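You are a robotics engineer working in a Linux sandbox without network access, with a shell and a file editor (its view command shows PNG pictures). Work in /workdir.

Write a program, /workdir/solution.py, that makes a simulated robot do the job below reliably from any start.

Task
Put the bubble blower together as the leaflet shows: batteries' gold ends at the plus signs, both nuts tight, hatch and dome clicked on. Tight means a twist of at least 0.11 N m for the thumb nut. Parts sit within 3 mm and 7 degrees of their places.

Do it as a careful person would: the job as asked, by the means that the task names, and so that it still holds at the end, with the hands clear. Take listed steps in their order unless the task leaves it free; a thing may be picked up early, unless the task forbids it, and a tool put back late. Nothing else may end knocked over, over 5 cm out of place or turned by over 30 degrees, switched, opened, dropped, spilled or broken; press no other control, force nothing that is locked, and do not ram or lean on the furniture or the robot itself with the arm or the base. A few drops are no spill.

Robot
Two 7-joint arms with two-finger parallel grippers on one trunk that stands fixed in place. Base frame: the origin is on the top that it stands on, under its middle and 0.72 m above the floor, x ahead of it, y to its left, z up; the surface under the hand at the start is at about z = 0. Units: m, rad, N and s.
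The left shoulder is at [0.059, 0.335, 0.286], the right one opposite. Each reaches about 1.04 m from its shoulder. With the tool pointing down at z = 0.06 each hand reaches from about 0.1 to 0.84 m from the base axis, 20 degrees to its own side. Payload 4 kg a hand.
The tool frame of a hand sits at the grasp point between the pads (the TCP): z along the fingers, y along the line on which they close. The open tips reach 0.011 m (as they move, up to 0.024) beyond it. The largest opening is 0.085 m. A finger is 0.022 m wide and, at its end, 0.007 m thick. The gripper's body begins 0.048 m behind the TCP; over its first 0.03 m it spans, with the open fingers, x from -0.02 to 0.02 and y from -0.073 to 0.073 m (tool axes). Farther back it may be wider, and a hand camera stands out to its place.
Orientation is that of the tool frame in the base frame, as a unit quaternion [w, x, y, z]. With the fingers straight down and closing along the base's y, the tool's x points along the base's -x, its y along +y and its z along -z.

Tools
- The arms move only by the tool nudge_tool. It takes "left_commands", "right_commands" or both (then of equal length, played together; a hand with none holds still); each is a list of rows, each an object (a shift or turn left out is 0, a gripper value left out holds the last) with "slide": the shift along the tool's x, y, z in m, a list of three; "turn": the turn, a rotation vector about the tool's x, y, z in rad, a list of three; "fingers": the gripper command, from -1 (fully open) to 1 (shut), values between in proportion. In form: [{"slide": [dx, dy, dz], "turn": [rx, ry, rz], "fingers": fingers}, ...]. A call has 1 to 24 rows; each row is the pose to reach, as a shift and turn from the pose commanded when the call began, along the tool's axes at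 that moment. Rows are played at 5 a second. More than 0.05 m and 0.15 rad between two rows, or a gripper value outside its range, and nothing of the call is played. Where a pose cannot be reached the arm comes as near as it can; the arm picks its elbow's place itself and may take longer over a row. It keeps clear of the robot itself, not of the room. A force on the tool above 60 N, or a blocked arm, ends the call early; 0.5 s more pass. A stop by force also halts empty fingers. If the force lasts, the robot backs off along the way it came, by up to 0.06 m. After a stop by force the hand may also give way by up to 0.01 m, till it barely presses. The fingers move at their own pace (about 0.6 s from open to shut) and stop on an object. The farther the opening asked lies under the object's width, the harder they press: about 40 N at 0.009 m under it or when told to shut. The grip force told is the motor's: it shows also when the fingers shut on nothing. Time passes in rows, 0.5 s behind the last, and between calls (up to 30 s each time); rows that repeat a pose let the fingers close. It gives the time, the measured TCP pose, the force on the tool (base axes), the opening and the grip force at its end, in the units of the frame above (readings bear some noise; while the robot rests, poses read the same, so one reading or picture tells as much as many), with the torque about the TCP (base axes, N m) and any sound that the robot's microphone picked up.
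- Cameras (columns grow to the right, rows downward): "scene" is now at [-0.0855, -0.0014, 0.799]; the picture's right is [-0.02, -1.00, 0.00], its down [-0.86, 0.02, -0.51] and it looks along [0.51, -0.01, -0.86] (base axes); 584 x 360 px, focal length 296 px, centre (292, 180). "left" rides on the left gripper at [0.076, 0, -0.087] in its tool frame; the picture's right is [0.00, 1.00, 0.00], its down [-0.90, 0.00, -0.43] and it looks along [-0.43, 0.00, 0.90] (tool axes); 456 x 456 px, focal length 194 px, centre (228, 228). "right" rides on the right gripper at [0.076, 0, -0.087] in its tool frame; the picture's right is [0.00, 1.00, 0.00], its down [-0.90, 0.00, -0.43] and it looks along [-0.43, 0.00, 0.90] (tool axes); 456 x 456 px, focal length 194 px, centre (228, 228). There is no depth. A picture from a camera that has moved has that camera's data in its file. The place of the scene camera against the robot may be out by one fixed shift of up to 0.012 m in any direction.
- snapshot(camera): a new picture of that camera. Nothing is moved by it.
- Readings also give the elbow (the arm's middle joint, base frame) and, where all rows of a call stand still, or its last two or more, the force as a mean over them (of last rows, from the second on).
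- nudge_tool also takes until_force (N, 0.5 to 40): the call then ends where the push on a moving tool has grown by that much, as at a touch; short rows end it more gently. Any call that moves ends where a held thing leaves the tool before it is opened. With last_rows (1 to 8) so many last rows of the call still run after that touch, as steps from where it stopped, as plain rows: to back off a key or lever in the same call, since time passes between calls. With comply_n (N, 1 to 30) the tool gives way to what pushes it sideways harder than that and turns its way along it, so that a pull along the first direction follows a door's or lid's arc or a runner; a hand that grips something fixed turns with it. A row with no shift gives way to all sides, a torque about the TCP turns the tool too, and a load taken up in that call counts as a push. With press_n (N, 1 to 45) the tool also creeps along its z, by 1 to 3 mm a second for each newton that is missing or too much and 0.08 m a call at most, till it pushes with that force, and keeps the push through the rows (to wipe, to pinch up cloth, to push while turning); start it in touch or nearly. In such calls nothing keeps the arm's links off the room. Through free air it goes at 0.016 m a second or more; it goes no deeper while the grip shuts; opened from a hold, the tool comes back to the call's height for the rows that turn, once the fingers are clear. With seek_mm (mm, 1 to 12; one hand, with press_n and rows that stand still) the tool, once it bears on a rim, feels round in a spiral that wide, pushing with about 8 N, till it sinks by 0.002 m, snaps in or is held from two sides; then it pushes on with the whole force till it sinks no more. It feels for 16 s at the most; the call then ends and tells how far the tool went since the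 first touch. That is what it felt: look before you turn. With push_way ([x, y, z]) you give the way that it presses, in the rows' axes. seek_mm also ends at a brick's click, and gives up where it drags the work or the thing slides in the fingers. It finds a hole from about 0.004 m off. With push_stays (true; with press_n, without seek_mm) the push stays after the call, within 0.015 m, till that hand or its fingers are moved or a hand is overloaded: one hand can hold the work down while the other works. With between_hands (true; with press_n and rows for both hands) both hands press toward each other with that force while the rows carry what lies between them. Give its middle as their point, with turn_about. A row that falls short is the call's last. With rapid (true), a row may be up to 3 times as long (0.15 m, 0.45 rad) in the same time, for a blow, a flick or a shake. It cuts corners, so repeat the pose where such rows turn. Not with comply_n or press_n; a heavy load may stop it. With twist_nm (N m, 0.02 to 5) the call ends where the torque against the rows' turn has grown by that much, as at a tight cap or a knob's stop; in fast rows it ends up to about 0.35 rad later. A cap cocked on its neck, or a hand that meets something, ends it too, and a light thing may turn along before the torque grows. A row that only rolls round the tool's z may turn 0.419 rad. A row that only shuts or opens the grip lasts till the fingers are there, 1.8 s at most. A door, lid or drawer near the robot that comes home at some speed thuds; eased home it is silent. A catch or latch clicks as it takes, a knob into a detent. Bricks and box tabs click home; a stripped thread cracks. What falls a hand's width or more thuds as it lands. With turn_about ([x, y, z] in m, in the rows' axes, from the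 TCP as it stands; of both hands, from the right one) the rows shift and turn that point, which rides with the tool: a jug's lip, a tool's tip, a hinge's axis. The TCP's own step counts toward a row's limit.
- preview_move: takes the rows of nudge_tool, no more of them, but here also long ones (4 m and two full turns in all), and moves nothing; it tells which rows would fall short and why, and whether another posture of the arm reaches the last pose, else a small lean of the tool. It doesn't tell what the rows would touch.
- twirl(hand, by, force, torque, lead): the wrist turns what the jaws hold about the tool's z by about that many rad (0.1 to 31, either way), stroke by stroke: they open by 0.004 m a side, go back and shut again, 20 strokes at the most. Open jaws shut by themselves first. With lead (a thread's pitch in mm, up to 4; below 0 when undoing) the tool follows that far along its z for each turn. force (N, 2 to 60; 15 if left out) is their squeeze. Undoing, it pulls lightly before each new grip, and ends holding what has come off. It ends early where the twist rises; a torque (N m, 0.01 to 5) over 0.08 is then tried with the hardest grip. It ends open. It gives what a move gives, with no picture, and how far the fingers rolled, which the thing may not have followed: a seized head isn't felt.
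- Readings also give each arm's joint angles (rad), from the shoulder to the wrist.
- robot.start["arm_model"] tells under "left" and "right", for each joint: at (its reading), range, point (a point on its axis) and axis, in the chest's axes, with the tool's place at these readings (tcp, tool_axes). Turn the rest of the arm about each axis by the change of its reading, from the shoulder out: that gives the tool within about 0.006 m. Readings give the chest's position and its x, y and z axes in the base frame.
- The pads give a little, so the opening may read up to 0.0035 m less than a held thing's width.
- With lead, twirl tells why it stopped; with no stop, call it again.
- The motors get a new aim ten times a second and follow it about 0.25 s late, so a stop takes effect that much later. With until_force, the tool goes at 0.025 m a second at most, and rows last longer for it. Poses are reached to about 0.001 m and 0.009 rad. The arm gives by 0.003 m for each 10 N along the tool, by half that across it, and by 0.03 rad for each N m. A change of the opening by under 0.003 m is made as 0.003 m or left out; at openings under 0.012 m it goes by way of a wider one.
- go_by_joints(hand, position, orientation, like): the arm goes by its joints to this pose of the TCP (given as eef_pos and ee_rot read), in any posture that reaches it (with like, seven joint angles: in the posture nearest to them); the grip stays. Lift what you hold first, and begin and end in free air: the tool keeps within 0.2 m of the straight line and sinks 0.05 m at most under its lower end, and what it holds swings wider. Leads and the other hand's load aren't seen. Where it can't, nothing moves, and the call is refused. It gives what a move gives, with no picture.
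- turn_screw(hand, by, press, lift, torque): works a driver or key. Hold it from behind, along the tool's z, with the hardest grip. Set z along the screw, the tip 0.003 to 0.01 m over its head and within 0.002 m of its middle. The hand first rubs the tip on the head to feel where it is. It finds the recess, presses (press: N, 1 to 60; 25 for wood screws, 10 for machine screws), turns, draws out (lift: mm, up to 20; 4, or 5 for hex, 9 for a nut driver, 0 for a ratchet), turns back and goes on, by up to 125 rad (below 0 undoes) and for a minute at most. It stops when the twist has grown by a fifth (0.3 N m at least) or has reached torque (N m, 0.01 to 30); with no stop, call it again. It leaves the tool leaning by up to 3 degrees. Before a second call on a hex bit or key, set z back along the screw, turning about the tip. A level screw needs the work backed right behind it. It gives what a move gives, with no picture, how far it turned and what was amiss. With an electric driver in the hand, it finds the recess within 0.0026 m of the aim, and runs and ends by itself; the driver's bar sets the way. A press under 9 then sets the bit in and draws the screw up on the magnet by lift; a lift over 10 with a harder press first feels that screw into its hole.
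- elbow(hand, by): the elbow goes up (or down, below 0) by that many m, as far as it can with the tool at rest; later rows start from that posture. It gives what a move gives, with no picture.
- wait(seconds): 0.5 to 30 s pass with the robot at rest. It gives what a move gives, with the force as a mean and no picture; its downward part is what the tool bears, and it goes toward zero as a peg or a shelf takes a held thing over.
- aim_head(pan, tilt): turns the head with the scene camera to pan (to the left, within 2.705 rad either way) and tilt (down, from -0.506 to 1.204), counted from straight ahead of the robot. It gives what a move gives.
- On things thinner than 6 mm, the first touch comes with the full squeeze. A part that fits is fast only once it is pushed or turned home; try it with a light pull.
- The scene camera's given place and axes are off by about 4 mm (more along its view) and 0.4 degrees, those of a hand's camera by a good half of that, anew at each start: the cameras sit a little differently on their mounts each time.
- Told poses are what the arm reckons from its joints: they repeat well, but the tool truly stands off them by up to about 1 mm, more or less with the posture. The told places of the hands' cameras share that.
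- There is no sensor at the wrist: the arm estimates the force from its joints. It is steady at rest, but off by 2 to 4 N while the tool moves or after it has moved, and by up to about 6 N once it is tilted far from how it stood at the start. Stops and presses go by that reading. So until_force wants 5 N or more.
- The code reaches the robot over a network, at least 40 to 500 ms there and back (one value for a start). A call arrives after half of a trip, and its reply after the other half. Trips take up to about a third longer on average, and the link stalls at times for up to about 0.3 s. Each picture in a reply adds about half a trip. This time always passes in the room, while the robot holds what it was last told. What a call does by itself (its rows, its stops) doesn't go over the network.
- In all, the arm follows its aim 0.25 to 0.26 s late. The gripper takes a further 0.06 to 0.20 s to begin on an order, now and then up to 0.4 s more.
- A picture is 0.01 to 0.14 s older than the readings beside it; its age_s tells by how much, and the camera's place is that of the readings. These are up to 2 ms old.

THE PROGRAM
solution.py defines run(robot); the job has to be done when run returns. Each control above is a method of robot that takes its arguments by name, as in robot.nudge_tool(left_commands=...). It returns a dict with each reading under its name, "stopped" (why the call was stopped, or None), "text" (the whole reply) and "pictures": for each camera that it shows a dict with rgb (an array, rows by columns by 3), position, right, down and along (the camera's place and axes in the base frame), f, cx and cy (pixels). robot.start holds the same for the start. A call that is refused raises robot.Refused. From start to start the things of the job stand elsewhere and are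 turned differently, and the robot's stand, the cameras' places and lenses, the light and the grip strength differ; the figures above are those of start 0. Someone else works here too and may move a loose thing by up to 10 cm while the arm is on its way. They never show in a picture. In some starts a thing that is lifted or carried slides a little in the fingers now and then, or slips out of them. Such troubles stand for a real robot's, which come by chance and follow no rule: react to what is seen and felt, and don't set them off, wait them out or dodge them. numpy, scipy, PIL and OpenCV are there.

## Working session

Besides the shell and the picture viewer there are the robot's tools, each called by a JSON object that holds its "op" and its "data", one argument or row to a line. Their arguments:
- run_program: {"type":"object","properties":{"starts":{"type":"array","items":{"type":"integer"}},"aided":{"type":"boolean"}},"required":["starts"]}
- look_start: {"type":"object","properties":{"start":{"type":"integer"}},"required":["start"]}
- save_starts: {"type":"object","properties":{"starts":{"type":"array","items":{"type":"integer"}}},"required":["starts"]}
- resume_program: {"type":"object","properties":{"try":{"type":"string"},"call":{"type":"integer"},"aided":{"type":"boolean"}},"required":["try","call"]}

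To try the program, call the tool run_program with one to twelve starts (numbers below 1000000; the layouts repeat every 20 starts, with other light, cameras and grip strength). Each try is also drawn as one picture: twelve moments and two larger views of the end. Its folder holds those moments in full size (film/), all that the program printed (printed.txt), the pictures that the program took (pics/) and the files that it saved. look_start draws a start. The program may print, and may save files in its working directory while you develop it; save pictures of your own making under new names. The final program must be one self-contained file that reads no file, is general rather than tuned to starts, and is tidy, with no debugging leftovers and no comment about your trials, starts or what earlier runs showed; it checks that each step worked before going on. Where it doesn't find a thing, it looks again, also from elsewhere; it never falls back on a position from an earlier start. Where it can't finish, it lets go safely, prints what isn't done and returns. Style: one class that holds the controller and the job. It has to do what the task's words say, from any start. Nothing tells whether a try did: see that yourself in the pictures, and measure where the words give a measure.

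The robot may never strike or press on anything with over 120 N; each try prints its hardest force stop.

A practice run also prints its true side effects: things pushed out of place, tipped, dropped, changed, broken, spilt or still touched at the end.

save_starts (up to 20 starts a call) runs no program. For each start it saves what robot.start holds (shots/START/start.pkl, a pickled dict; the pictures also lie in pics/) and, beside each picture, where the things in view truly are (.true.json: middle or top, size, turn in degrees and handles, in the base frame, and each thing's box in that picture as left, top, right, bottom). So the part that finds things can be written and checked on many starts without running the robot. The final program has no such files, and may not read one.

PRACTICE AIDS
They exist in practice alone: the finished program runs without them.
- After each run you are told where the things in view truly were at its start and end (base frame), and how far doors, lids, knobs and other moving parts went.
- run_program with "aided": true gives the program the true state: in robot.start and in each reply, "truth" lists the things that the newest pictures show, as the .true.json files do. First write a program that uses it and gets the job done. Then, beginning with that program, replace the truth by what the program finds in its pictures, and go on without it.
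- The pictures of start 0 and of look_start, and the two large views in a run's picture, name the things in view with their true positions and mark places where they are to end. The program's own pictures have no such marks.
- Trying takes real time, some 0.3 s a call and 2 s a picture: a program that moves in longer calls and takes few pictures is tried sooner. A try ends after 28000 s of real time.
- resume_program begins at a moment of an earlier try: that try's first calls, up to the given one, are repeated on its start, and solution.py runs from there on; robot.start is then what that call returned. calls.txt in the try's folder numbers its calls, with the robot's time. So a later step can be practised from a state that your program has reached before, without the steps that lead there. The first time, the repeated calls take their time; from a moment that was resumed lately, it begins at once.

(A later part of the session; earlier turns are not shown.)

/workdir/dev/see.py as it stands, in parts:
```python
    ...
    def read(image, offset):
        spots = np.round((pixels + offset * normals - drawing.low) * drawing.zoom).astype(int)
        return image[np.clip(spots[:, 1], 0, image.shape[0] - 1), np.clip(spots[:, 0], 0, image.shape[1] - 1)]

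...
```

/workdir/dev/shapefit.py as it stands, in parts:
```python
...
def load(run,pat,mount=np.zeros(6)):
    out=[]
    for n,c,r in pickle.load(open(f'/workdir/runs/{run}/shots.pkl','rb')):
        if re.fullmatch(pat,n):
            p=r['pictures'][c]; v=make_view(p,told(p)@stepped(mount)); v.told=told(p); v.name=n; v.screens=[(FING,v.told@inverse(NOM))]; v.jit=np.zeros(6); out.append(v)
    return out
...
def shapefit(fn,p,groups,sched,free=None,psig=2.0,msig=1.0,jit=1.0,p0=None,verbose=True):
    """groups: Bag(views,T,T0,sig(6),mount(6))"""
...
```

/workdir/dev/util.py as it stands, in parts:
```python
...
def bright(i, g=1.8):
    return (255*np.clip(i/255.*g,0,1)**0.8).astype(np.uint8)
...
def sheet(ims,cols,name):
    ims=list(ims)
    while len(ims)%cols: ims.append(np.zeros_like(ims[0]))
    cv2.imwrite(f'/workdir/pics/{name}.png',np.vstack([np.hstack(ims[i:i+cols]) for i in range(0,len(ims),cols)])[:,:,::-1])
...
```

```bash
cd /workdir/dev; cat geo.py see.py
```

```text
import itertools
import math
from types import SimpleNamespace as Bag

import cv2
import numpy as np
from scipy.spatial.transform import Rotation

MM = 0.001
DEG = math.pi / 180


# ---------------------------------------------------------------- poses (4 x 4 matrices, m)

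def shift(x=0.0, y=0.0, z=0.0):
    pose = np.eye(4)
    pose[:3, 3] = x, y, z
    return pose


def spin(x=0.0, y=0.0, z=0.0):
    """The turn by a rotation vector."""
    pose = np.eye(4)
    pose[:3, :3] = cv2.Rodrigues(np.array([x, y, z], float))[0]
    return pose


def inverse(pose):
    back = np.eye(4)
    back[:3, :3] = pose[:3, :3].T
    back[:3, 3] = -pose[:3, :3].T @ pose[:3, 3]
    return back


def apply(pose, points):
    return np.asarray(points, float) @ pose[:3, :3].T + pose[:3, 3]


def turn_of(pose):
    return Rotation.from_matrix(pose[:3, :3]).as_rotvec()


def step_of(pose):
    """A pose as six numbers: its shift and its rotation vector."""
    return np.r_[pose[:3, 3], turn_of(pose)]


def stepped(step):
    return shift(*step[:3]) @ spin(*step[3:])


def yaw_of(pose):
    return math.atan2(pose[1, 0] - pose[0, 1], pose[0, 0] + pose[1, 1])


def tilt_of(pose):
    return math.acos(min(1.0, max(-1.0, pose[2, 2])))


def wrap(angle, period=2 * math.pi):
    return (angle + period / 2) % period - period / 2


def unit(vectors):
    return vectors / (np.linalg.norm(vectors, axis=-1, keepdims=True) + 1e-12)


# ---------------------------------------------------------------- solids (given in mm)

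def ring(radius, count=24, x=0.0, y=0.0, phase=0.0):
    angles = phase + np.arange(count) * 2 * math.pi / count
    return np.column_stack([x + radius * np.cos(angles), y + radius * np.sin(angles)])


def rect(width, depth, x=0.0, y=0.0):
    return np.array([[-1, -1], [1, -1], [1, 1], [-1, 1]]) * [width / 2, depth / 2] + [x, y]


def grown(outline, by):
    """A counter-clockwise outline with each of its sides moved outward."""
    outline = np.asarray(outline, float)
    sides = unit(np.roll(outline, -1, 0) - outline)
    after = np.column_stack([sides[:, 1], -sides[:, 0]])
    before = np.roll(after, 1, 0)
    return outline + by * (after + before) / (1 + (after * before).sum(1))[:, None]


def sweep(outline, profile, paint, capped=True, place=None):
    """The solid made by running a profile of (outward offset, height) round an outline."""
    count = len(outline)
    corners = np.vstack([np.column_stack([grown(outline, by), np.full(count, z)]) for by, z in profile])
    faces = [[k + i, k + (i + 1) % count, k + count + (i + 1) % count, k + count + i]
             for k in range(0, len(corners) - count, count) for i in range(count)]
    if capped:
        faces += [list(range(count))[::-1], list(range(len(corners) - count, len(corners)))]
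    return corners if place is None else apply(place, corners), faces, paint


def prism(outline, low, high, paint, place=None):
    return sweep(outline, [(0, low), (0, high)], paint, place=place)


def patch(outline, height, paint, place=None):
    """A flat mark that lies on a face."""
    corners = np.column_stack([outline, np.full(len(outline), height + 0.05)])
    return corners if place is None else apply(place, corners), [list(range(len(outline)))], paint


def build(solids):
    """Joins solids into a mesh (m) with its faces' normals and paints, and its edges."""
    corners, faces, paints, count = [], [], [], 0
    for points, loops, paint in solids:
        corners.append(points * MM)
        faces += [np.array(loop) + count for loop in loops]
        paints += [paint] * len(loops)
        count += len(points)
    corners = np.vstack(corners)
    sides = {}
    for k, face in enumerate(faces):
        for a, b in zip(face, np.roll(face, -1)):
            sides.setdefault((min(a, b), max(a, b)), []).append(k)
    edges = np.array([[a, b, owners[0], owners[-1]] for (a, b), owners in sides.items()])
    normals = unit(np.array([np.cross(corners[f], np.roll(corners[f], -1, 0)).sum(0) for f in faces]))
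    bend = (normals[edges[:, 2]] * normals[edges[:, 3]]).sum(1)
    return Bag(corners=corners, faces=faces, normals=normals, paints=np.array(paints, float), edges=edges,
               first=np.array([f[0] for f in faces]), sharp=(bend < 0.8) | (edges[:, 2] == edges[:, 3]))


# ---------------------------------------------------------------- matching meshes to pictures

OPPONENT = np.array([[1 / 3, 1 / 3, 1 / 3], [0.9, -0.9, 0.0], [0.45, 0.45, -0.9]])


def make_view(picture, camera):
    """A white-balanced picture with its camera's pose (x right, y down, z along)."""
    rgb = picture["rgb"].astype(np.float32)
    sample = rgb[::4, ::4].reshape(-1, 3) + 1
    grey = sample[(sample.max(1) < 1.3 * sample.min(1)) & (sample.min(1) > 40) & (sample.max(1) < 250)]
    if len(grey) > 200:
        rgb = rgb / np.median(grey / grey.mean(1, keepdims=True), 0).astype(np.float32)
    tones = cv2.GaussianBlur(rgb @ OPPONENT.T.astype(np.float32), (0, 0), 0.6)
    return Bag(rgb=rgb, tones=tones, camera=camera, f=picture["f"], size=np.array(rgb.shape[1::-1]),
               centre=np.array([picture["cx"], picture["cy"]]) - 0.5, screens=[])


def to_pixels(view, points):
    """Pixels of points that are given in the camera's frame."""
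    return view.centre + view.f * points[..., :2] / np.maximum(points[..., 2:], 1e-4)


def project(view, points):
    return to_pixels(view, apply(inverse(view.camera), points))


def cast(view, pixels, height):
    """Where the rays through pixels meet a level plane."""
    pixels = np.asarray(pixels, float)
    rays = np.concatenate([(pixels - view.centre) / view.f, np.ones(pixels.shape[:-1] + (1,))], -1)
    rays = rays @ view.camera[:3, :3].T
    return view.camera[:3, 3] + rays * ((height - view.camera[2, 3]) / np.minimum(rays[..., 2:], -1e-3))


def look_up(image, pixels):
    pixels = pixels.astype(np.float32)
    return cv2.remap(image, pixels[..., 0], pixels[..., 1], cv2.INTER_LINEAR, borderMode=cv2.BORDER_REPLICATE)


def clipped(polygon, near=0.01):
    """The part of a polygon (camera's frame) that lies in front of the lens."""
    kept = []
    for a, b in zip(polygon, np.roll(polygon, -1, 0)):
        if a[2] >= near:
            kept.append(a)
        if (a[2] >= near) != (b[2] >= near):
            kept.append(a + (b - a) * (near - a[2]) / (b[2] - a[2]))
    return np.array(kept).reshape(-1, 3)


def render(view, things, zoom=2):
    """Face numbers and inverse depths of (mesh, pose) pairs, in a window round the first of them."""
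    to_camera = inverse(view.camera)
    span = to_pixels(view, apply(to_camera @ things[0][1], things[0][0].corners))
    low = np.clip(np.floor(span.min(0)) - 3, 0, view.size - 1)
    size = ((np.clip(np.ceil(span.max(0)) + 4, low + 1, view.size) - low) * zoom).astype(int)
    numbers = np.full(size[::-1], -1, np.int32)
    nearness = np.zeros(size[::-1], np.float32)
    across, down = [((low[k] + np.arange(size[k]) / zoom - view.centre[k]) / view.f).astype(np.float32) for k in (0, 1)]
    count = 0
    for mesh, pose in things:
        seen = to_camera @ pose
        corners, normals = apply(seen, mesh.corners), mesh.normals @ seen[:3, :3].T
        pixels = (to_pixels(view, corners) - low) * zoom
        offsets = (normals * corners[mesh.first]).sum(1)
        behind = corners[:, 2].min() < 0.01
        hidden = not behind and ((pixels.max(0) < 0).any() or (pixels.min(0) > size).any())
        for k in [] if hidden else np.flatnonzero(offsets < -1e-5):
            polygon = pixels[mesh.faces[k]]
            if behind:
                polygon = (to_pixels(view, clipped(corners[mesh.faces[k]])) - low) * zoom
                if len(polygon) < 3:
                    continue
            polygon = np.round(polygon * 16).astype(np.int32)
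            x, y, w, h = cv2.boundingRect(polygon)
            x0, y0, x1, y1 = max(x >> 4, 0), max(y >> 4, 0), min((x + w >> 4) + 2, size[0]), min((y + h >> 4) + 2, size[1])
            if x0 >= x1 or y0 >= y1:
                continue
            mask = cv2.fillPoly(np.zeros((y1 - y0, x1 - x0), np.uint8), [polygon - (x0 * 16, y0 * 16)], 1, shift=4)
            a, b, c = (normals[k] / offsets[k]).tolist()
            plane = np.minimum(a * across[x0:x1] + (b * down[y0:y1, None] + c),
                               1 / max(corners[mesh.faces[k], 2].min(), 0.01))
            front = (mask > 0) & (plane > nearness[y0:y1, x0:x1])
            nearness[y0:y1, x0:x1][front] = plane[front]
            numbers[y0:y1, x0:x1][front] = count + k
        count += len(mesh.faces)
    return Bag(numbers=numbers, nearness=nearness, low=low, zoom=zoom,
               paints=np.vstack([mesh.paints for mesh, _ in things] + [[0, 0, 0]]),
               normals=np.vstack([mesh.normals @ pose[:3, :3].T for mesh, pose in things] + [[0, 0, 0]]))


def edge_marks(view, mesh, pose, others=(), spacing=2.0):
    """Points on the mesh's visible edges, their directions, and the change of colour expected across them."""
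    seen = inverse(view.camera) @ pose
    corners = apply(seen, mesh.corners)
    front = ((mesh.normals @ seen[:3, :3].T) * corners[mesh.first]).sum(1) < 0
    one, two = front[mesh.edges[:, 2]], front[mesh.edges[:, 3]]
    edges = mesh.edges[(one != two) | (one & mesh.sharp)]
    ends = to_pixels(view, corners)[edges[:, :2]]
    lengths = np.minimum(np.linalg.norm(ends[:, 1] - ends[:, 0], axis=1), 600)
    counts = np.where(lengths > 0.8, np.maximum(1, np.round(lengths / spacing)), 0).astype(int)
    which = np.repeat(np.arange(len(edges)), counts)
    share = (np.arange(len(which)) - np.repeat(np.cumsum(counts) - counts, counts) + 0.5) / counts[which]
    ways = mesh.corners[edges[which, 1]] - mesh.corners[edges[which, 0]]
    marks = Bag(points=mesh.corners[edges[which, 0]] + share[:, None] * ways, ways=unit(ways),
                edges=edges[which, :2], share=share)
    local, pixels, normals = place_marks(view, marks, pose)
    drawing = render(view, [(mesh, pose), *others, *view.screens])

    def read(image, offset):
        spots = np.round((pixels + offset * normals - drawing.low) * drawing.zoom).astype(int)
        return image[np.clip(spots[:, 1], 0, image.shape[0] - 1), np.clip(spots[:, 0], 0, image.shape[1] - 1)]

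    left, right = read(drawing.numbers, -0.8), read(drawing.numbers, 0.8)
    depths = 1 / np.maximum([read(drawing.nearness, offset) for offset in (-0.8, 0.8, -2.5, 2.5)], 1e-3)
    keep = (local[:, 2] > 0.02) & ((pixels > 3) & (pixels < view.size - 4)).all(1)
    keep &= depths[:2].max(0) > local[:, 2] - 0.8 * MM
    keep &= depths.min(0) > local[:, 2] - 8 * MM
    own = len(mesh.faces)
    keep &= ((left >= 0) & (left < own)) | ((right >= 0) & (right < own))
    alike = (drawing.paints[left] == drawing.paints[right]).all(1)
    keep &= ~(alike & ((drawing.normals[left] * drawing.normals[right]).sum(1) > 0.9)
              & (np.abs(depths[0] - depths[1]) < 3 * MM))
    change = (drawing.paints[right] - drawing.paints[left]) @ OPPONENT.T
    change[(left < 0) | (right < 0), 0] = 0
    marks.change = unit(change) * (np.linalg.norm(change, axis=1, keepdims=True) > 25)
    marks.worth = np.where(alike, 0.4, 1.0) * np.minimum(1, lengths[which] / spacing)
    return Bag(**{name: values[keep] for name, values in vars(marks).items()})


def place_marks(view, marks, pose):
    """The marks in the camera's frame, their pixels, and their edges' normals in the picture."""
    seen = inverse(view.camera) @ pose
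    local = apply(seen, marks.points)
    pixels = to_pixels(view, local)
    along = unit(to_pixels(view, local + 1e-4 * marks.ways @ seen[:3, :3].T) - pixels)
    return local, pixels, np.column_stack([along[:, 1], -along[:, 0]])


def edge_profiles(view, marks, pixels, normals, reach):
    """How strong a fitting edge is at half-pixel steps across each mark."""
    offsets = np.arange(-2 * reach - 2, 2 * reach + 3) / 2
    spots = pixels[:, None] + offsets[:, None] * normals[:, None]
    aside = 0.7 * normals[:, None, ::-1] * [1, -1]
    tones = (look_up(view.tones, spots + aside) + look_up(view.tones, spots - aside)) / 2
    slopes = (tones[:, 2:] - tones[:, :-2]) / (tones[:, :, 0].mean(1) + 15)[:, None, None]
    sizes = np.linalg.norm(slopes, axis=2)
    agreement = (slopes * marks.change[:, None]).sum(2) / (sizes + 1e-6)
    return offsets[1:-1], sizes * np.where(marks.change.any(1)[:, None], np.clip(0.4 + 1.5 * agreement, 0, 1), 1)


def edge_peaks(view, marks, pose, reach):
    """Candidate edges across each mark, and how the marks move with a step of the pose."""
    local, pixels, normals = place_marks(view, marks, pose)
    offsets, strength = edge_profiles(view, marks, pixels, normals, reach)
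    before, at, after = strength[:, :-2], strength[:, 1:-1], strength[:, 2:]
    places = offsets[1:-1] + 0.25 * np.clip((after - before) / np.maximum(2 * at - before - after, 1e-6), -1, 1)
    weights = ((at > before) & (at >= after)) * at ** 2 / (at ** 2 + 0.06 ** 2)
    pull = np.column_stack([normals, -(normals * local[:, :2]).sum(1) / local[:, 2]]) * (view.f / local[:, 2:])
    own_pull = pull @ (inverse(view.camera) @ pose)[:3, :3]
    return Bag(places=places, weights=weights, worth=marks.worth, pull=own_pull,
               by_pose=np.hstack([own_pull, np.cross(marks.points, own_pull)]),
               by_camera=-np.hstack([pull, np.cross(local, pull)]))


def soft_match(peaks, moved, blur):
    """Each mark's weighted offset to the edges near it once it has moved, and the trust in that."""
    weights = peaks.weights * np.exp(-0.5 * ((peaks.places - moved[:, None]) / blur) ** 2)
    total = weights.sum(1)
    return (weights * peaks.places).sum(1) / (total + 1e-9), peaks.worth * total / (total + 0.15)


def solve_step(blocks, stiffness, error, blurs):
    """The step that lays marks on edges. Blocks are (peaks, Jacobian); a prior pulls the error to zero."""
    step = np.zeros(len(error))
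    for blur in blurs:
        matrix, vector = stiffness.copy(), -stiffness @ error
        for peaks, jacobian in blocks:
            offsets, trust = soft_match(peaks, jacobian @ step, blur)
            weighted = jacobian.T * (trust / max(blur, 0.7) ** 2)
            matrix += weighted @ jacobian
            vector += weighted @ offsets
        step = np.linalg.solve(matrix, vector)
    return step, matrix
```

```bash
cd /workdir/dev; cat base.py util.py pshapes.py
```

```text
import math, pickle, os, time
import numpy as np
import cv2
from scipy.spatial.transform import Rotation as Rot

def quat_R(q):
    return Rot.from_quat([q[1], q[2], q[3], q[0]]).as_matrix()
def R_quat(R):
    q = Rot.from_matrix(R).as_quat()
    return [float(q[3]), float(q[0]), float(q[1]), float(q[2])]
def Rv(v):
    return cv2.Rodrigues(np.asarray(v, float))[0]
def Rlog(R):
    return Rot.from_matrix(R).as_rotvec()
def Rz(a):
    return Rv([0, 0, a])
DOWN = np.diag([-1., 1., -1.])
CAM_P = np.array([0.076, 0, -0.087])
CAM_R = np.array([[0, 1, 0], [-0.902, 0, -0.4317], [-0.4317, 0, 0.902]]).T

class Kin:
    def __init__(s, m, chest):
        s.q0 = np.array(m['at']); s.pt = np.array(m['point']) + chest; s.ax = np.array(m['axis'])
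        s.ax /= np.linalg.norm(s.ax, axis=1)[:, None]
        s.tcp = np.array(m['tcp']) + chest; s.R0 = np.array(m['tool_axes']).T; s.rng = np.array(m['range'])
    def fk(s, q):
        R = np.eye(3); t = np.zeros(3); P = []; A = []
        for i in range(7):
            P.append(R @ s.pt[i] + t); A.append(R @ s.ax[i])
            Ri = Rv(s.ax[i] * (q[i] - s.q0[i]))
            t = R @ (s.pt[i] - Ri @ s.pt[i]) + t; R = R @ Ri
        return R @ s.tcp + t, R @ s.R0, np.array(P), np.array(A)
    def ik(s, q, p, R, it=30):
        q = np.array(q, float)
        for _ in range(it):
            p0, R0, P, A = s.fk(q)
            e = np.r_[p - p0, 0.3 * Rlog(R @ R0.T)]
            if np.linalg.norm(e) < 2e-4: break
            J = np.vstack([np.cross(A, p0 - P).T, 0.3 * A.T])
            dq = J.T @ np.linalg.solve(J @ J.T + 2e-4 * np.eye(6), e)
            q += dq * min(1, 0.3 / np.abs(dq).max())
            q[:6] = np.clip(q[:6], s.rng[:6, 0], s.rng[:6, 1])
        return q, np.linalg.norm(e)

def swing_twist(R0, R1):
    z0, z1 = R0[:, 2], R1[:, 2]
    c = np.cross(z0, z1); n = np.linalg.norm(c)
    sw = c / n * math.atan2(n, z0 @ z1) if n > 1e-9 else np.zeros(3)
    M = (Rv(sw) @ R0).T @ R1
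    return sw, math.atan2(M[1, 0], M[0, 0])

class X:
    def __init__(s, robot):
        s.r = robot; s.last = robot.start; s.n = 0
        if 'arm_model' in robot.start:
            s.kin = {h: Kin(robot.start['arm_model'][h], np.array(robot.start['chest position'])) for h in ('left', 'right')}
        s.shots = []
    def pose(s, h):
        return np.array(s.last[h + '_eef_pos']), quat_R(s.last[h + '_ee_rot'])
    def note(s, rep, show=False):
        s.last = rep
        if show:
            print(rep['text'][:1500].replace('\n', ' | '))
        return rep
    def predict(s, h, p, R):
        p0, R0 = s.pose(h); q = np.array(s.last[h + '_joint angles'])
        sw, tw = swing_twist(R0, R)
        for f in np.linspace(0, 1, 7)[1:]:
            q, e = s.kin[h].ik(q, p0 + f * (p - p0), Rv(sw * f) @ R0 @ Rz(tw * f))
        sg = np.sign(s.kin[h].fk(q)[3][6] @ R[:, 2])
        if abs(q[6]) > math.pi:
            d = -np.sign(q[6]) * 2 * math.pi
            q[6] += d; tw += d * sg
        return q, e, sw, tw
    def move(s, h, p, R=None, fingers=None, step=0.045, astep=0.145, show=False, quiet=False, **kw):
        p = np.array(p, float)
        p0, R0 = s.pose(h)
        if R is None: R = R0
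        q, e, sw, tw = s.predict(h, p, R)
        n = max(1, int(math.ceil(max(np.linalg.norm(p - p0) / step, (np.linalg.norm(sw) + abs(tw)) / astep))))
        poses = [(p0 + (p - p0) * i / n, Rv(sw * i / n) @ R0 @ Rz(tw * i / n)) for i in range(1, n + 1)]
        pc, Rc = p0, R0
        while poses:
            part, poses = poses[:20], poses[20:]
            rows = []
            for pi, Ri in part:
                row = {'slide': (Rc.T @ (pi - pc)).tolist(), 'turn': Rlog(Rc.T @ Ri).tolist()}
                if fingers is not None: row['fingers'] = fingers
                rows.append(row)
            rep = s.note(s.r.nudge_tool(**{h + '_commands': rows}, **kw), show)
            pc, Rc = part[-1]
            if rep['stopped']: break
        p0, R0 = s.pose(h)
        if not quiet: print('move', h, np.round(p, 4), 'err mm', np.round((p0 - p) * 1000, 1), 'deg', round(np.degrees(Rot.from_matrix(R0.T @ R).magnitude()), 2), rep['stopped'], 'q', rep[h + '_joint angles'], 't', rep['t'])
        return rep
    def snap(s, cam, name):
        rep = s.r.snapshot(camera=cam)
        pic = rep['pictures'][cam]
        s.shots.append((name, cam, rep))
        return pic
    def save(s):
        pickle.dump(s.shots, open('shots.pkl', 'wb'))
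    def cam_pose(s, eye, target, up=(0, 0, 1)):
        a = np.array(target, float) - eye; a /= np.linalg.norm(a)
        r = np.cross(a, up); r /= np.linalg.norm(r)
        d = np.cross(a, r)
        R = np.column_stack([r, d, a]) @ CAM_R.T
        u, _, vt = np.linalg.svd(R); R = u @ vt
        return np.array(eye) - R @ CAM_P, R
    def view(s, h, target, yaw, tilt, height, ahead, name):
        """camera `height` over target and `ahead` behind it, looking along yaw; tool tilted by tilt."""
        R = Rz(yaw) @ Rv([0, -tilt, 0]) @ DOWN
        eye = np.array(target, float) + Rz(yaw) @ [-ahead, 0, height]
        p = eye - R @ CAM_P
        q, e, _, _ = s.predict(h, p, R)
        if e > 0.002 or abs(q[6]) > 2.95:
            print('skip', name, round(e, 3), np.round(q, 2)); return
        p0, _ = s.pose(h)
        if p[2] < 0.085 or p0[2] < 0.085:
            if p0[2] < 0.085: s.move(h, [p0[0], p0[1], 0.095], quiet=True)
            s.move(h, [p[0], p[1], max(p[2], 0.095)], R, fingers=-1, quiet=True)
        s.move(h, p, R, fingers=-1)
        s.snap(h, name)
import pickle, numpy as np, cv2
def bright(i, g=1.8):
    return (255*np.clip(i/255.*g,0,1)**0.8).astype(np.uint8)
def proj(p, X):
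    d=np.asarray(X,float)-p['position']; z=d@p['along']
    return np.stack([p['cx']+p['f']*(d@p['right'])/z, p['cy']+p['f']*(d@p['down'])/z],-1)
def crop(img,c,r,size=340,interp=cv2.INTER_LANCZOS4):
    k=size/(2*r)
    M=np.array([[k,0,size/2-k*c[0]],[0,k,size/2-k*c[1]]])
    return cv2.warpAffine(img,M,(size,size),flags=interp)
def sheet(ims,cols,name):
    ims=list(ims)
    while len(ims)%cols: ims.append(np.zeros_like(ims[0]))
    cv2.imwrite(f'/workdir/pics/{name}.png',np.vstack([np.hstack(ims[i:i+cols]) for i in range(0,len(ims),cols)])[:,:,::-1])
def Rzz(a):
    c,s=np.cos(a),np.sin(a); return np.array([[c,-s,0],[s,c,0],[0,0,1.]])
def ortho(p, R, t, z, box, k, img=None):
    """box=(x0,x1,y0,y1) mm in object frame, k px/mm, z mm. Returns image, valid"""
    x0,x1,y0,y1=box
    xs=x0+(np.arange(int((x1-x0)*k))+.5)/k; ys=y1-(np.arange(int((y1-y0)*k))+.5)/k
    X=np.stack([*np.meshgrid(xs,ys),np.full((len(ys),len(xs)),z)],-1)/1000
    uv=proj(p,X@R.T+t).astype(np.float32)-0.5
    im=cv2.remap(p['rgb'] if img is None else img,uv[...,0],uv[...,1],cv2.INTER_CUBIC)
    ok=(uv[...,0]>1)&(uv[...,0]<454)&(uv[...,1]>1)&(uv[...,1]<255)
    return im,ok,uv
def grid(im,box,k,step=10):
    x0,x1,y0,y1=box; im=im.copy(); o=im.copy()
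    for x in range(int(np.ceil(x0/step))*step,int(x1)+1,step):
        u=int(round((x-x0)*k)); cv2.line(o,(u,0),(u,im.shape[0]),(255,255,0),1); cv2.putText(im,str(x),(u+1,12),0,0.38,(255,0,0),1)
    for y in range(int(np.ceil(y0/step))*step,int(y1)+1,step):
        v=int(round((y1-y)*k)); cv2.line(o,(0,v),(im.shape[1],v),(255,255,0),1); cv2.putText(im,str(y),(1,v-2),0,0.38,(255,0,0),1)
    return (0.75*im+0.25*o).astype(np.uint8)
BLUE, SKY, WHITE, STEEL, BRASS = (30, 60, 135), (90, 120, 165), (185, 185, 185), (120, 120, 126), (150, 110, 25)
PINK, GREEN, PURPLE, TEAL, RED = (175, 90, 130), (40, 110, 45), (95, 70, 155), (30, 110, 100), (140, 28, 32)
YELLOW, ORANGE, BLACK, SLATE, JADE = (160, 135, 28), (165, 85, 28), (25, 25, 27), (68, 68, 73), (38, 118, 70)
GOLD, SOOT = (125, 88, 14), (38, 38, 41)
ALONG_X = spin(y=math.pi / 2)

def pocket(o, p, lo, z=None):
    z = z or p['pz']
    return sweep(o, [(p['pw'], p['floor']), (p['pw'], z), (p['pc'], z), (0, z - p['pd']), (0, lo)], SKY, capped=False)

OUT = [(99, 57), (99, 68), (93, 74), (58, 83), (23, 87), (-91, 87), (-109, 82), (-119, 71), (-121, 57), (-119, 30), (-111, 7), (-111, -81), (-104, -87), (-60, -87), (-53, -81), (-53, 7), (-46, 7),
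       (-31, 7), (27, 7), (27, -40), (33, -46), (71, -46), (77, -40), (77, 7), (93, 15), (99, 22), (99, 35)]
PB = dict(rim=12, wall=3, floor=2, pw=2.4, pz=10, pc=1.2, pd=2, mx=-64, my=67, mw=27, md=21.5, mz=5, sx=-95.5, sy=27.3, sr=12.8, wx=-64, wy=26.8, ww=13, wd=21,
          px=59, py=22.5, pww=21, pdd=17, tx=52, ty=-19.5, tw=33, td=35, g1=-29, g2=-4, g3=26, gy=47, gr=5.5, gz=10, pr=1.7, ph=22, pt=25, trx=-39, try_=21, trr=5, trz=4, trh=22,
          s1x=-101, s1y=66, s2x=71, s2y=61, str_=4.5, stz=32, sr2=4, sth=44, b1=-94.5, b2=-68.5, by=-47, bz=9, bw=10, bl=50, plus=17, cy=19.5, cx=8.8, ct=2.4, cl=8, cz=19, ky=28, kw=10, kt=2, kz=20,
          nx=87.5, nz=14, ny=46, nin=11, nout=22, nt=2.5, nx2=96, tipx=121, tipw=20)
for i, (x, y) in enumerate(OUT):
    PB[f'x{i}'] = x; PB[f'y{i}'] = y
def body(p):
    o = np.array([(p[f'x{i}'], p[f'y{i}']) for i in range(len(OUT))], float); inner = grown(o, -p['wall'])
    S = [prism(o, 0, p['floor'], BLUE), prism(rect(p['tipx'] - 99, p['tipw'], (p['tipx'] + 99) / 2, p['ny']), 0, p['floor'], BLUE)]
    for a, b in ((0, 17), (17, 27)):
        S.append(prism(np.vstack([o[a:b], inner[a:b][::-1]]), 0, p['rim'], BLUE))
    S += [pocket(rect(p['mw'], p['md'], p['mx'], p['my']), p, p['mz'], p['mpz']), patch(rect(p['mw'], p['md'], p['mx'], p['my']), p['mz'], SKY),
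          pocket(ring(p['sr'], 12, p['sx'], p['sy']), p, p['floor'], p['spz']), pocket(rect(p['ww'], p['wd'], p['wx'], p['wy']), p, p['floor']),
          pocket(rect(p['pww'], p['pdd'], p['px'], p['py']), p, p['floor']), pocket(rect(p['tw'], p['td'], p['tx'], p['ty']), p, p['floor'])]
    for x in (p['g1'], p['g2'], p['g3']):
        S += [prism(ring(p['gr'], 16, x, p['gy']), p['floor'], p['gz'], SKY), sweep(ring(p['pr'], 12, x, p['gy']), [(0, p['gz']), (0, p['ph']), (-1, p['pt'])], STEEL)]
    S += [prism(ring(p['trr'], 16, p['trx'], p['try_']), p['floor'], p['trz'], SKY), sweep(ring(p['pr'], 12, p['trx'], p['try_']), [(0, p['trz']), (0, p['trh']), (-1, p['trh'] + 3)], STEEL)]
    for x, y in ((p['s1x'], p['s1y']), (p['s2x'], p['s2y'])):
        S += [prism(ring(p['str_'], 16, x, y), p['floor'], p['stz'], SKY), sweep(ring(p['sr2'], 16, x, y), [(0, p['stz']), (0, p['sth']), (-1.5, p['sth'] + 2)], WHITE)]
    for x, e in ((p['b1'], -1), (p['b2'], 1)):
        S += [prism(rect(p['bw'], p['bl'], x, p['by']), p['floor'], p['bz'], SKY), patch(rect(8, 2, x, p['by'] + e * p['plus']), p['bz'], WHITE), patch(rect(2, 8, x, p['by'] + e * p['plus']), p['bz'], WHITE)]
        S += [prism(rect(p['ct'], p['cl'], x + a * p['cx'], p['by'] + b * p['cy']), p['floor'], p['cz'], SKY) for a in (-1, 1) for b in (-1, 1)]
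        S += [prism(rect(p['kw'], p['kt'], x, p['by'] + b * p['ky']), p['floor'], p['kz'], BRASS if b == e else STEEL) for b in (-1, 1)]
    for e in (-1, 1):
        L = np.array([(p['nx'], p['nin']), (p['nx'] + p['nt'], p['nin']), (p['nx'] + p['nt'], p['nout'] - p['nt']), (p['nx2'], p['nout'] - p['nt']), (p['nx2'], p['nout']), (p['nx'], p['nout'])], float)
        S.append(prism((L * [1, e] + [0, p['ny']])[::e], p['floor'], p['nz'], SKY))
    return S

def block(w, d, lo, hi, c, paint, x=0, y=0):
    return sweep(rect(w, d, x, y), [(0, lo), (0, hi - c), (-c, hi)], paint)
def teeth(n, root, tip, wr, wt, ph=0):
    one = np.array([(root, -wr), (tip, -wt), (tip, wt), (root, wr)])
    return np.vstack([one @ spin(z=ph + 2 * math.pi * k / n)[:2, :2].T for k in range(n)])
OUT2 = [(99, 57.5), (99, 68), (94, 73), (57, 83), (21, 87), (-91, 87), (-107, 83), (-118, 72), (-122, 55), (-120, 31), (-111, 7), (-111, -79), (-105, -87), (-60, -87), (-53, -79), (-53, 7), (-46.5, 7),
       (-31.5, 7), (27, 7), (27, -39.5), (33.5, -45), (70.5, -45), (77, -39.5), (77, 7), (95, 15), (99, 21), (99, 32.5)]
def cover(p):
    o = np.array(OUT2, float); z = p['top']
    S = [prism(o, 0, z, BLUE), sweep(ring(p['br'], 32, p['bx'], p['by']), [(0, z), (0, p['bz'])], WHITE), prism(ring(p['pr'], 16, p['bx'], p['by']), p['bz'], p['pz'], WHITE),
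         patch(rect(p['ww'], p['wd'], p['wx'], p['wy']), z, SOOT)]
    S += [patch(ring(p[f'r{i}'], 20, p[f'x{i}'], p[f'y{i}']), z, WHITE if i < 4 else BLACK) for i in range(6)]
    S += [prism(rect(p['sw'], p['sl'], p['sx'] + k * p['sp'], p['sy']), z, z + p['sh'], SKY) for k in (-1, 0, 1)]
    return S
def gear(n, paint):
    return lambda p: [prism(teeth(n, p['root'], p['tip'], p['wr'], p['wt']), 0, p['h'], paint), prism(ring(p['hub'], 24), p['h'], p['top'], paint), patch(ring(p['hole'], 12), p['top'], BLACK)]
def fan(p):
    return gear(16, TEAL)(p) + [prism(rect(p['br'] - 5, p['bt'], (p['br'] + 5) / 2), p['h'], p['bz'], TEAL, spin(z=p['ph'] * DEG + k * math.pi / 6)) for k in range(12)]
def lying(z): return shift(z=z) @ ALONG_X
def lobes(p):
    a = np.arange(36) * math.pi / 18
    return ring(1, 36) * (p['r'] + p['a'] * np.cos(6 * a) + p['b'] * np.cos(12 * a))[:, None]
SH = dict(
 cover=(cover, dict(top=20, br=17, bx=-29, by=42, bz=32, pr=4, pz=40, ww=42, wd=58, wx=-82, wy=-47, r0=6, x0=-69, y0=47, r1=8, x1=46, y1=-7, r2=5, x2=61, y2=-24, r3=3.5, x3=41, y3=-30, r4=4, x4=-101, y4=65, r5=4, x5=71, y5=61, sw=4, sl=38, sx=27, sp=10, sy=45, sh=0.6)),
 switch=(lambda p: [block(p['w'], p['d'], 0, p['h'], 0.5, PURPLE), prism(rect(p['kw'], p['kd'], p['kx'], p['ky']), p['h'], p['top'], BLACK)], dict(w=12, d=20, h=22, top=25, kw=6, kd=8, kx=0, ky=0)),
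 speaker=(lambda p: [prism(ring(p['r'], 32), 0, p['h'], SOOT), patch(ring(p['r1'], 24), p['z1'], SLATE), patch(ring(p['r2'], 16), p['z2'], WHITE)], dict(r=12, h=20, r1=10, z1=20.5, r2=4, z2=21)),
 motor=(lambda p: [block(p['w'], p['d'], 0, p['h'], 1, SLATE, p['x']), prism(rect(p['cw'], p['cd'], p['cx']), 0, p['ch'], BLACK), prism(ring(p['sr'], 8), 13, p['w0'], STEEL, lying(p['z'])), prism(ring(p['wr'], 12), p['w0'], p['w1'], WHITE, lying(p['z']))], dict(w=23, d=20, h=16, x=1.5, cw=3, cd=20, cx=-11.5, ch=16, sr=1, z=8, w0=26, w1=42, wr=2.5)),
 pump=(lambda p: [block(p['w'], p['d'], 0, p['h'], 0.6, GREEN)] + [prism(ring(p['r'], 12, p[k], p['y']), p['h'], p['top'], WHITE) for k in ('x0', 'x1')], dict(w=20, d=16, h=22, r=2, x0=-5, x1=5, y=0, top=27)),
 tank=(lambda p: [block(p['w'], p['d'], 0, p['h'], p['c'], PINK), prism(ring(p['r'], 24, p['x'], p['y']), p['h'], p['top'], WHITE)], dict(w=32, d=34, h=23, c=1, r=6.5, x=0, y=0, top=27)),
 trigger=(lambda p: [prism(ring(p['r'], 24), 0, p['top'], WHITE), patch(ring(p['hole'], 12), p['top'], SOOT), prism(np.array([(p['a'], -3), (p['a'], p['ya']), (p['xt'], p['yt']), (p['xu'], p['yu']), (p['b'], p['yb']), (p['b'], -3)]), 0, p['h'], WHITE)], dict(r=6, top=25, hole=2.3, a=-4, b=5, ya=-38, yb=-38, xt=0, yt=-46, xu=5, yu=-44, h=10)),
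 large=(gear(12, RED), dict(root=12, tip=17, wr=1.5, wt=0.6, h=6, hub=6, top=17, hole=2.3)),
 small=(gear(8, YELLOW), dict(root=6.5, tip=11.5, wr=1.5, wt=0.6, h=6, hub=6, top=17, hole=2.3)),
 fan=(fan, dict(root=17, tip=22, wr=1.5, wt=0.6, h=6, hub=6, top=17, hole=2.3, br=16, bt=1.6, bz=16, ph=0)),
 nozzle=(lambda p: [prism(rect(p['t'], p['w'], p['t'] / 2), p['lo'], p['hi'], ORANGE), sweep(ring(p['r'], 32), [(0, p['t']), (0, p['x1']), (p['dr'], p['x1']), (p['dr'], p['x2'])], ORANGE, place=lying(p['z'])), patch(ring(p['hole'], 24), p['x2'], BLACK, lying(p['z']))], dict(t=3, w=36, lo=0, hi=28, r=12, x1=23, dr=2, x2=28, z=14, hole=9)),
 nut=(lambda p: [prism(lobes(p), 0, p['h'], YELLOW)], dict(r=12.5, a=0.7, b=0.1, h=15)),
 dome=(lambda p: [sweep(ring(p['r'], 32), [(0, 0), (p['d0'], p['z0']), (p['d1'], 14), (p['d2'], 16)], GOLD)], dict(r=16, d0=0, z0=10, d1=-2, d2=-7)),
 hatch=(lambda p: [prism(rect(p['w'], p['d']), p['lo'], p['hi'], SKY), block(p['kw'], p['kd'], p['hi'], p['top'], 1, SKY, p['kx'], p['ky'])], dict(w=46, d=62, lo=4, hi=6, kw=10, kd=28, top=20, kx=0, ky=0)),
 battery=(lambda p: [prism(ring(p['r'], 20), p['x0'], p['x1'], JADE, lying(7)), prism(ring(p['r'], 20), p['x1'], p['x2'], BRASS, lying(7)), prism(ring(p['nr'], 12), p['x2'], p['x3'], STEEL, lying(7))], dict(r=7, x0=-25, x1=10, x2=24, x3=25, nr=2.5)),
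)
```

```bash
cd /workdir/dev; cat shapefit.py f_parts.py f_body.py; ls ../pics ../runs ../runs/006_start16 ../start0 ../start0/pics ../shots/0 ../shots/0/pics
```

```text
import sys, pickle, re; sys.path.insert(0,'/workdir/dev')
for f in ('geo','see','pshapes'): exec(open(f'/workdir/dev/{f}.py').read())
from util import bright, crop, sheet
def told(p):
    T=np.eye(4); A=np.column_stack([p['right'],p['down'],p['along']]); u,_,vt=np.linalg.svd(A); T[:3,:3]=u@vt; T[:3,3]=p['position']; return T
FING=build([prism(rect(30,60,0,e*68),-70,14,BLACK) for e in (-1,1)]+[prism(rect(40,150),-120,-45,BLACK)])
NOM=np.eye(4); NOM[:3,:3]=np.array([[0,1,0],[-0.902,0,-0.4317],[-0.4317,0,0.902]]).T; NOM[:3,3]=[0.076,0,-0.087]
def load(run,pat,mount=np.zeros(6)):
    out=[]
    for n,c,r in pickle.load(open(f'/workdir/runs/{run}/shots.pkl','rb')):
        if re.fullmatch(pat,n):
            p=r['pictures'][c]; v=make_view(p,told(p)@stepped(mount)); v.told=told(p); v.name=n; v.screens=[(FING,v.told@inverse(NOM))]; v.jit=np.zeros(6); out.append(v)
    return out
def overlay(v,mesh,T,k=3,g=1.8,others=(),r=None,size=None):
    m=edge_marks(v,mesh,T,others,1.0); _,px,_=place_marks(v,m,T)
    if not len(px): px=np.array([[228,228.]])
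    c=(px.min(0)+px.max(0))/2; r=r or (px.max(0)-px.min(0)).max()/2+6; size=size or int(2*r*k)
    im=crop(bright(v.rgb,g),c,r,size,cv2.INTER_CUBIC)
    for q in (px-c)*size/(2*r)+size/2:
        cv2.circle(im,(int(round(q[0])),int(round(q[1]))),0,(255,255,0) if mesh.paints[0][2]>mesh.paints[0][0] else (0,255,255),-1)
    return im
def shapefit(fn,p,groups,sched,free=None,psig=2.0,msig=1.0,jit=1.0,p0=None,verbose=True):
    """groups: Bag(views,T,T0,sig(6),mount(6))"""
    p=dict(p); p0=dict(p0 or p); keys=[k for k in p if free is None or k in free]
    for reach,blurs,shape in sched:
        mesh=build(fn(p)); D=[]
        for k in keys:
            q=dict(p); q[k]+=0.01; D.append((np.vstack([s[0] for s in fn(q)])*MM-mesh.corners)/0.01)
        D=np.array(D).reshape(len(keys),len(mesh.corners),3)
        n=len(keys)+sum(12+6*len(g.views) for g in groups); sig=[psig if shape else 1e-3]*len(keys); err=[(p[k]-p0[k])*shape for k in keys]; blocks=[]; o=len(keys)
        for g in groups:
            sig+=list(g.sig)+[2e-3*msig]*3+[0.004*msig]*3; err+=list(step_of(inverse(g.T0)@g.T))+list(g.mount-getattr(g,'mount0',0)); o0=o; o+=12
            for v in g.views:
                v.camera=v.told@stepped(g.mount)@stepped(v.jit)
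                m=edge_marks(v,mesh,g.T); sig+=[5e-5*jit]*3+[1e-4*jit]*3; err+=list(v.jit)
                if len(m.share)>5:
                    pk=edge_peaks(v,m,g.T,reach); J=np.zeros((len(m.share),n))
                    d=D[:,m.edges[:,0]]*(1-m.share)[:,None]+D[:,m.edges[:,1]]*m.share[:,None]
                    J[:,:len(keys)]=(d*pk.pull).sum(2).T; J[:,o0:o0+6]=pk.by_pose; J[:,o0+6:o0+12]=pk.by_camera; J[:,o:o+6]=pk.by_camera
                    blocks.append((pk,J))
                o+=6
        st,M=solve_step(blocks,np.diag(1/np.array(sig)**2),np.array(err),blurs)
        for i,k in enumerate(keys): p[k]+=st[i]
        o=len(keys)
        for g in groups:
            g.T=g.T@stepped(st[o:o+6]); g.mount=g.mount+st[o+6:o+12]; o+=12
            for v in g.views:
                v.jit=v.jit+st[o:o+6]; o+=6; v.camera=v.told@stepped(g.mount)@stepped(v.jit)
        tr=[soft_match(pk,J@st,0.5) for pk,J in blocks]
        q=sum(t.sum() for _,t in tr)/sum(pk.worth.sum() for pk,_ in blocks)
    if verbose: print('quality',round(q,3))
    return p
def group(run,pat,x,y,z,yaw,mount=np.zeros(6),sig=None):
    T=shift(x,y,z)@spin(z=yaw*DEG)
    return Bag(views=load(run,pat),T=T,T0=T.copy(),sig=sig or [1e-3,1e-3,1e-5,1e-5,1e-5,0.02],mount=np.array(mount))
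def show(p): print(', '.join(f'{k}={v:.1f}' for k,v in p.items()))
def showg(G):
    for g in G: print('pose',np.round(g.T[:3,3]*1000,2),round(yaw_of(g.T)/DEG,2),'mount',np.round(g.mount[:3]*1000,2),np.round(g.mount[3:]/DEG,2),'jit',np.round(np.std([v.jit[:3] for v in g.views],0)*1000,2))
exec(open('/workdir/dev/shapefit.py').read())
_,gs=pickle.load(open('/workdir/dev/body2.pkl','rb'))
M={'004_start0':gs[0][1],'006_start16':gs[1][1],'005_start0':np.zeros(6)}
def grp(run,pat,x,y,z,yaw,off=(0,0)):
    g=group(run,pat,x,y,z,yaw,M[run],[1e-3,1e-3,3e-4,1e-5,1e-5,0.05]); g.T=g.T@shift(off[0]*MM,off[1]*MM); g.T0=g.T.copy(); g.mount0=M[run]; return g
SCH=[(7,[3,3,2,2,1.5],0),(5,[2,2,1.5,1.5,1,1],1),(4,[1.5,1.2,1,1,0.8],1),(3,[0.8,0.8,0.6,0.6],1),(3,[0.8,0.6,0.6,0.5],1)]
A,B,C='004_start0','005_start0','006_start16'
g=grp(B,r'o?lgear\d+',0.403,0.073,0.006,32); g.sig[2]=1e-5
shapefit(*SH['large'],[g],SCH,free=['root','tip','h','hub']); M[B]=g.mount; showg([g])
D=dict(cover=[(C,r'cover\d+',0.793,0.046,.006,180,(11.5,0))],
 switch=[(A,r'switch\d+',0.081,0.09,.006,156),(B,r'switch12',0.081,0.09,.006,156)],
 speaker=[(C,r'speaker\d+',0.185,0.083,.006,0),(B,r'speaker\d+',0.284,0.181,0,0)],
 motor=[(C,r'motor\d+',0.393,-0.044,.006,53,(-14.5,0)),(B,r'o?motor\d+',0.478,-0.115,.006,110,(-14.5,0))],
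 pump=[(C,r'pump\d+',0.207,0.02,.006,-91),(A,r'pump\d+',0.201,0.012,.006,-149),(B,r'opump\d+',0.201,0.012,.006,-149)],
 tank=[(C,r'tank\d+',0.391,0.066,.006,-88),(A,r'tank\d+',0.348,0.182,0,-130),(B,r'otank\d+',0.348,0.182,0,-130)],
 trigger=[(A,r'trigger\d+',0.135,0.047,.006,-38,(0,20)),(B,r'otrigger\d+',0.135,0.047,.006,-38,(0,20))],
 large=[(B,r'o?lgear\d+',0.403,0.073,0.006,32)],
 small=[(C,r'sgear\d+',0.319,0.037,.006,20),(B,r'sgear\d+',0.175,0.204,0,33)],
 fan=[(A,r'fan\d+',0.26,0.014,.006,17),(B,r'ofan\d+',0.26,0.014,.006,17)],
 nozzle=[(C,r'nozzle\d+',0.226,-0.053,.006,9,(-14,0))],
 nut=[(A,r'nut\d+',0.287,-0.119,.006,-48),(B,r'onut\d+',0.287,-0.119,.006,-48)],
 dome=[(B,r'dome\d+',0.59,-0.161,.006,0)],
 hatch=[(A,r'hatch\d+',0.172,-0.063,.006,-32)],
 battery=[(B,r'o?bat\d+',0.755,-0.086,.006,180)])
ims=[]
for n in sys.argv[1:] or D:
    G=[grp(*d) for d in D[n]]; print('==',n,end=' ')
    p=shapefit(*SH[n],G,SCH,msig=0.1,jit=1.5); show(p); print('   ',[(np.round(step_of(inverse(g.T0)@g.T)[:3]*1000,1).tolist(),round(yaw_of(inverse(g.T0)@g.T)/DEG,1)) for g in G])
    mesh=build(SH[n][0](p)); vs=[(g,v) for g in G for v in g.views]
    ims+=[overlay(v,mesh,g.T,size=250,g=1.3 if n in('trigger','cover') else 1.8) for g,v in (vs[0],vs[-1])]
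sheet(ims,6,'p1')
exec(open('/workdir/dev/shapefit.py').read())
p,gs=pickle.load(open('/workdir/dev/body.pkl','rb'))
p.update(floor=3,mpz=13,spz=11,mz=7,trz=4,gy=47,sr2=3,pr=2)
G=[group('004_start0',r'b\d+|all\d',0.576,0.087,0.006,63,gs[0][1]),group('006_start16',r'body\d',0.535,0.066,0.006,99,gs[1][1]),group('003_start1',r'b\d+|all\d',0.512,0.046,0.006,180)]
for g,(T,m,j) in zip(G,gs): g.T=T
for g in G: g.sig[2]=2e-4
p=shapefit(body,p,G,[(8,[4,4,3,3,2,2],0),(5,[2,2,1.5,1.5,1,1],0),(5,[1.5,1.5,1,1,1],1),(4,[1.2,1,1,0.8,0.8],1),(3,[0.8,0.8,0.6,0.6],1),(3,[0.8,0.6,0.6,0.5],1)],jit=2)
show(p); showg(G)
pickle.dump((p,[(g.T,g.mount,[v.jit for v in g.views]) for g in G]),open('/workdir/dev/body2.pkl','wb'))
../pics:
all0.png
all1.png
all2.png
all3.png
all4.png
all5.png
all6.png
b10.png
b11.png
b12.png
b13.png
b14.png
b15.png
b16.png
b17.png
b18.png
b19.png
b20.png
b21.png
b7.png
b8.png
b9.png
c1.png
leaf0.png
leaf1.png
leaf2.png
leaf3.png
leaf4.png
leaf5.png
leaf6.png
p1.png
p2.png
sc0.png
sc0big.png
sc1.png

../runs:
002_start0
003_start1
004_start0
005_start0
006_start16

../runs/006_start16:
calls.txt
film
film.png
pics
printed.txt
shots.pkl
solution.py

../shots/0:
pics
start.pkl

../shots/0/pics:
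000_left.json
000_left.png
000_left.true.json
000_right.json
000_right.png
000_right.true.json
000_scene.json
000_scene.png
000_scene.true.json

../start0:
pics

../start0/pics:
000_left.json
000_left.png
000_right.json
000_right.png
000_scene.json
000_scene.png
```

View /workdir/start0/pics/000_scene.png

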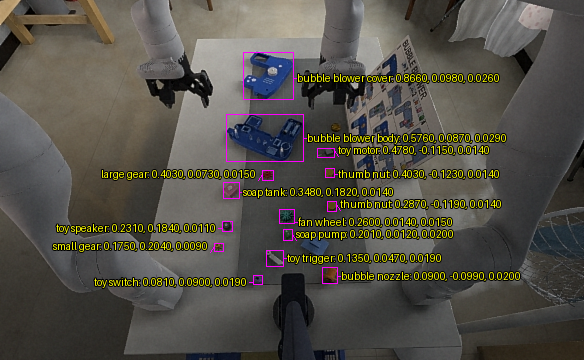

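View /workdir/start0/pics/000_left.png

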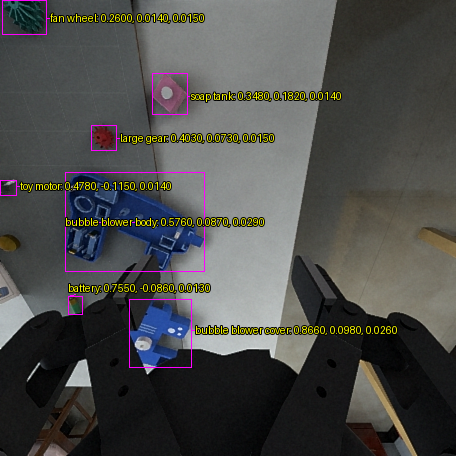

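```bash
cd /workdir/dev; cat > t0.py <<'E'
exec(open('/workdir/dev/shapefit.py').read())
S=pickle.load(open('/workdir/runs/006_start16/shots.pkl','rb'))
print([(n,c) for n,c,r in S])
print(S[0][2].keys())
sheet([bright(r['pictures'][c]['rgb'],2.5) for n,c,r in S if n.startswith('fing')][:8:1],4,'p1')
sheet([bright(r['pictures'][c]['rgb'],2.0) for n,c,r in S if n.startswith('grip')],3,'p2')
E
python t0.py; sed -n '/^def run/,$p' ../runs/006_start16/solution.py
```

```text
[('fing-1_0.0852', 'left'), ('fing-0.5_0.0644', 'left'), ('fing0_0.0424', 'left'), ('fing0.3_0.0304', 'left'), ('fing0.6_0.0172', 'left'), ('fing0.8_0.0085', 'left'), ('fing1_0.0', 'left'), ('grip-1.57_0.0848', 'right'), ('grip-1.57_0.0172', 'right'), ('grip3.14_0.0852', 'right'), ('grip3.14_0.0175', 'right'), ('grip1.57_0.0852', 'right'), ('grip1.57_0.0164', 'right'), ('body0', 'left'), ('body2', 'left'), ('body3', 'left'), ('body4', 'left'), ('body5', 'left'), ('body6', 'left'), ('body7', 'left'), ('cover11', 'left'), ('cover12', 'left'), ('cover15', 'left'), ('cover20', 'left'), ('cover21', 'left'), ('nozzle22', 'left'), ('motor23', 'left'), ('speaker24', 'left'), ('sgear25', 'left'), ('tank27', 'left'), ('pump28', 'left'), ('nozzle29', 'left'), ('motor30', 'left'), ('speaker31', 'left'), ('sgear32', 'left'), ('tank34', 'left'), ('pump35', 'left'), ('nozzle36', 'left'), ('motor37', 'left'), ('speaker38', 'left'), ('sgear39', 'left'), ('tank41', 'left'), ('pump42', 'left'), ('nozzle43', 'left'), ('motor44', 'left'), ('sgear46', 'left'), ('tank48', 'left')]
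dict_keys(['stopped', 'text', 'taken', 'truth', 'pictures'])
def run(robot):
    x = X(robot)
    k = 0
    x.move('right', [0.35, -0.1, 0.30], Rz(0.3) @ DOWN)
    x.move('left', [0.5, 0.28, 0.14], Rz(-1.57) @ DOWN)
    for f in (-1, -0.5, 0, 0.3, 0.6, 0.8, 1):
        x.note(robot.nudge_tool(left_commands=[{'fingers': f}] * 3))
        print(f, x.last['left_width'], x.last['left_grasp_force'])
        x.snap('left', f'fing{f}_{x.last["left_width"]}')
    # gripper seen from the other hand
    x.move('left', [0.45, 0.2, 0.2], Rz(-1.57) @ DOWN)
    p, R = x.cam_pose(np.array([0.45, -0.06, 0.27]), [0.45, 0.2, 0.27], up=(0, 0, -1))
    x.move('right', p + [0, -0.05, 0.03], R); x.move('right', p, R)
    for yaw in (-1.57, 3.14, 1.57):
        x.move('left', [0.45, 0.2, 0.2], Rz(yaw) @ DOWN)
        for f in (-1, 0.6):
            x.note(robot.nudge_tool(left_commands=[{'fingers': f}] * 3))
            x.snap('right', f'grip{yaw}_{x.last["left_width"]}')
            x.shots[-1][2]['other'] = x.pose('left')
    x.move('right', [0.35, -0.2, 0.40], Rz(0.5) @ DOWN)
    x.move('right', [0.3, -0.38, 0.42], Rz(0.5) @ DOWN)
    h = 'left'
    c = np.array([0.535, 0.066, 0.015]); B = Rz(math.radians(99))
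    for yaw, (dx, dy) in [(1.2, (-0.08, -0.045)), (2.2, (-0.08, -0.045)), (1.7, (0.09, 0.04)), (0.6, (0.09, 0.04)), (-1.4, (0.09, 0.04)), (-1.4, (0.0, 0.04)), (-1.4, (-0.08, -0.045)), (-0.9, (-0.08, 0.05))]:
        x.view(h, c + B @ [dx, dy, 0], yaw, 0.55, 0.09, 0.08, f'body{k}'); k += 1
    x.move(h, [0.6, 0.1, 0.15])
    for yaw, tilt in ((-1.2, 0.0), (-0.75, 0.45), (0.3, 0.45), (0.9, 0.1)):
        for c in ((0.78, 0.0), (0.79, 0.09), (0.85, 0.04)):
            x.view(h, [c[0], c[1], 0.03], yaw, tilt, 0.145, 0.06, f'cover{k}'); k += 1
    for c in ((0.74, 0.02), (0.79, 0.03)):
        x.view(h, [c[0], c[1], 0.03], 0.3, 0.7, 0.085, 0.11, f'cover{k}'); k += 1
    x.move(h, [0.5, 0.1, 0.15])
    parts = {'nozzle': (0.226, -0.053), 'motor': (0.393, -0.044), 'speaker': (0.185, 0.083), 'sgear': (0.319, 0.037), 'switch': (0.125, 0.142), 'tank': (0.391, 0.066), 'pump': (0.207, 0.02)}
    for yaw, tilt, ht, ah in ((1.2, 0.1, 0.11, 0.04), (2.9, 0.1, 0.11, 0.04), (-2.3, 0.1, 0.11, 0.04), (-1.3, 0.5, 0.07, 0.08)):
        for n, p in parts.items():
            x.view(h, [p[0], p[1], 0.015], yaw, tilt, ht, ah, f'{n}{k}'); k += 1
        x.move(h, [0.35, 0.05, 0.12])
    x.save()
```

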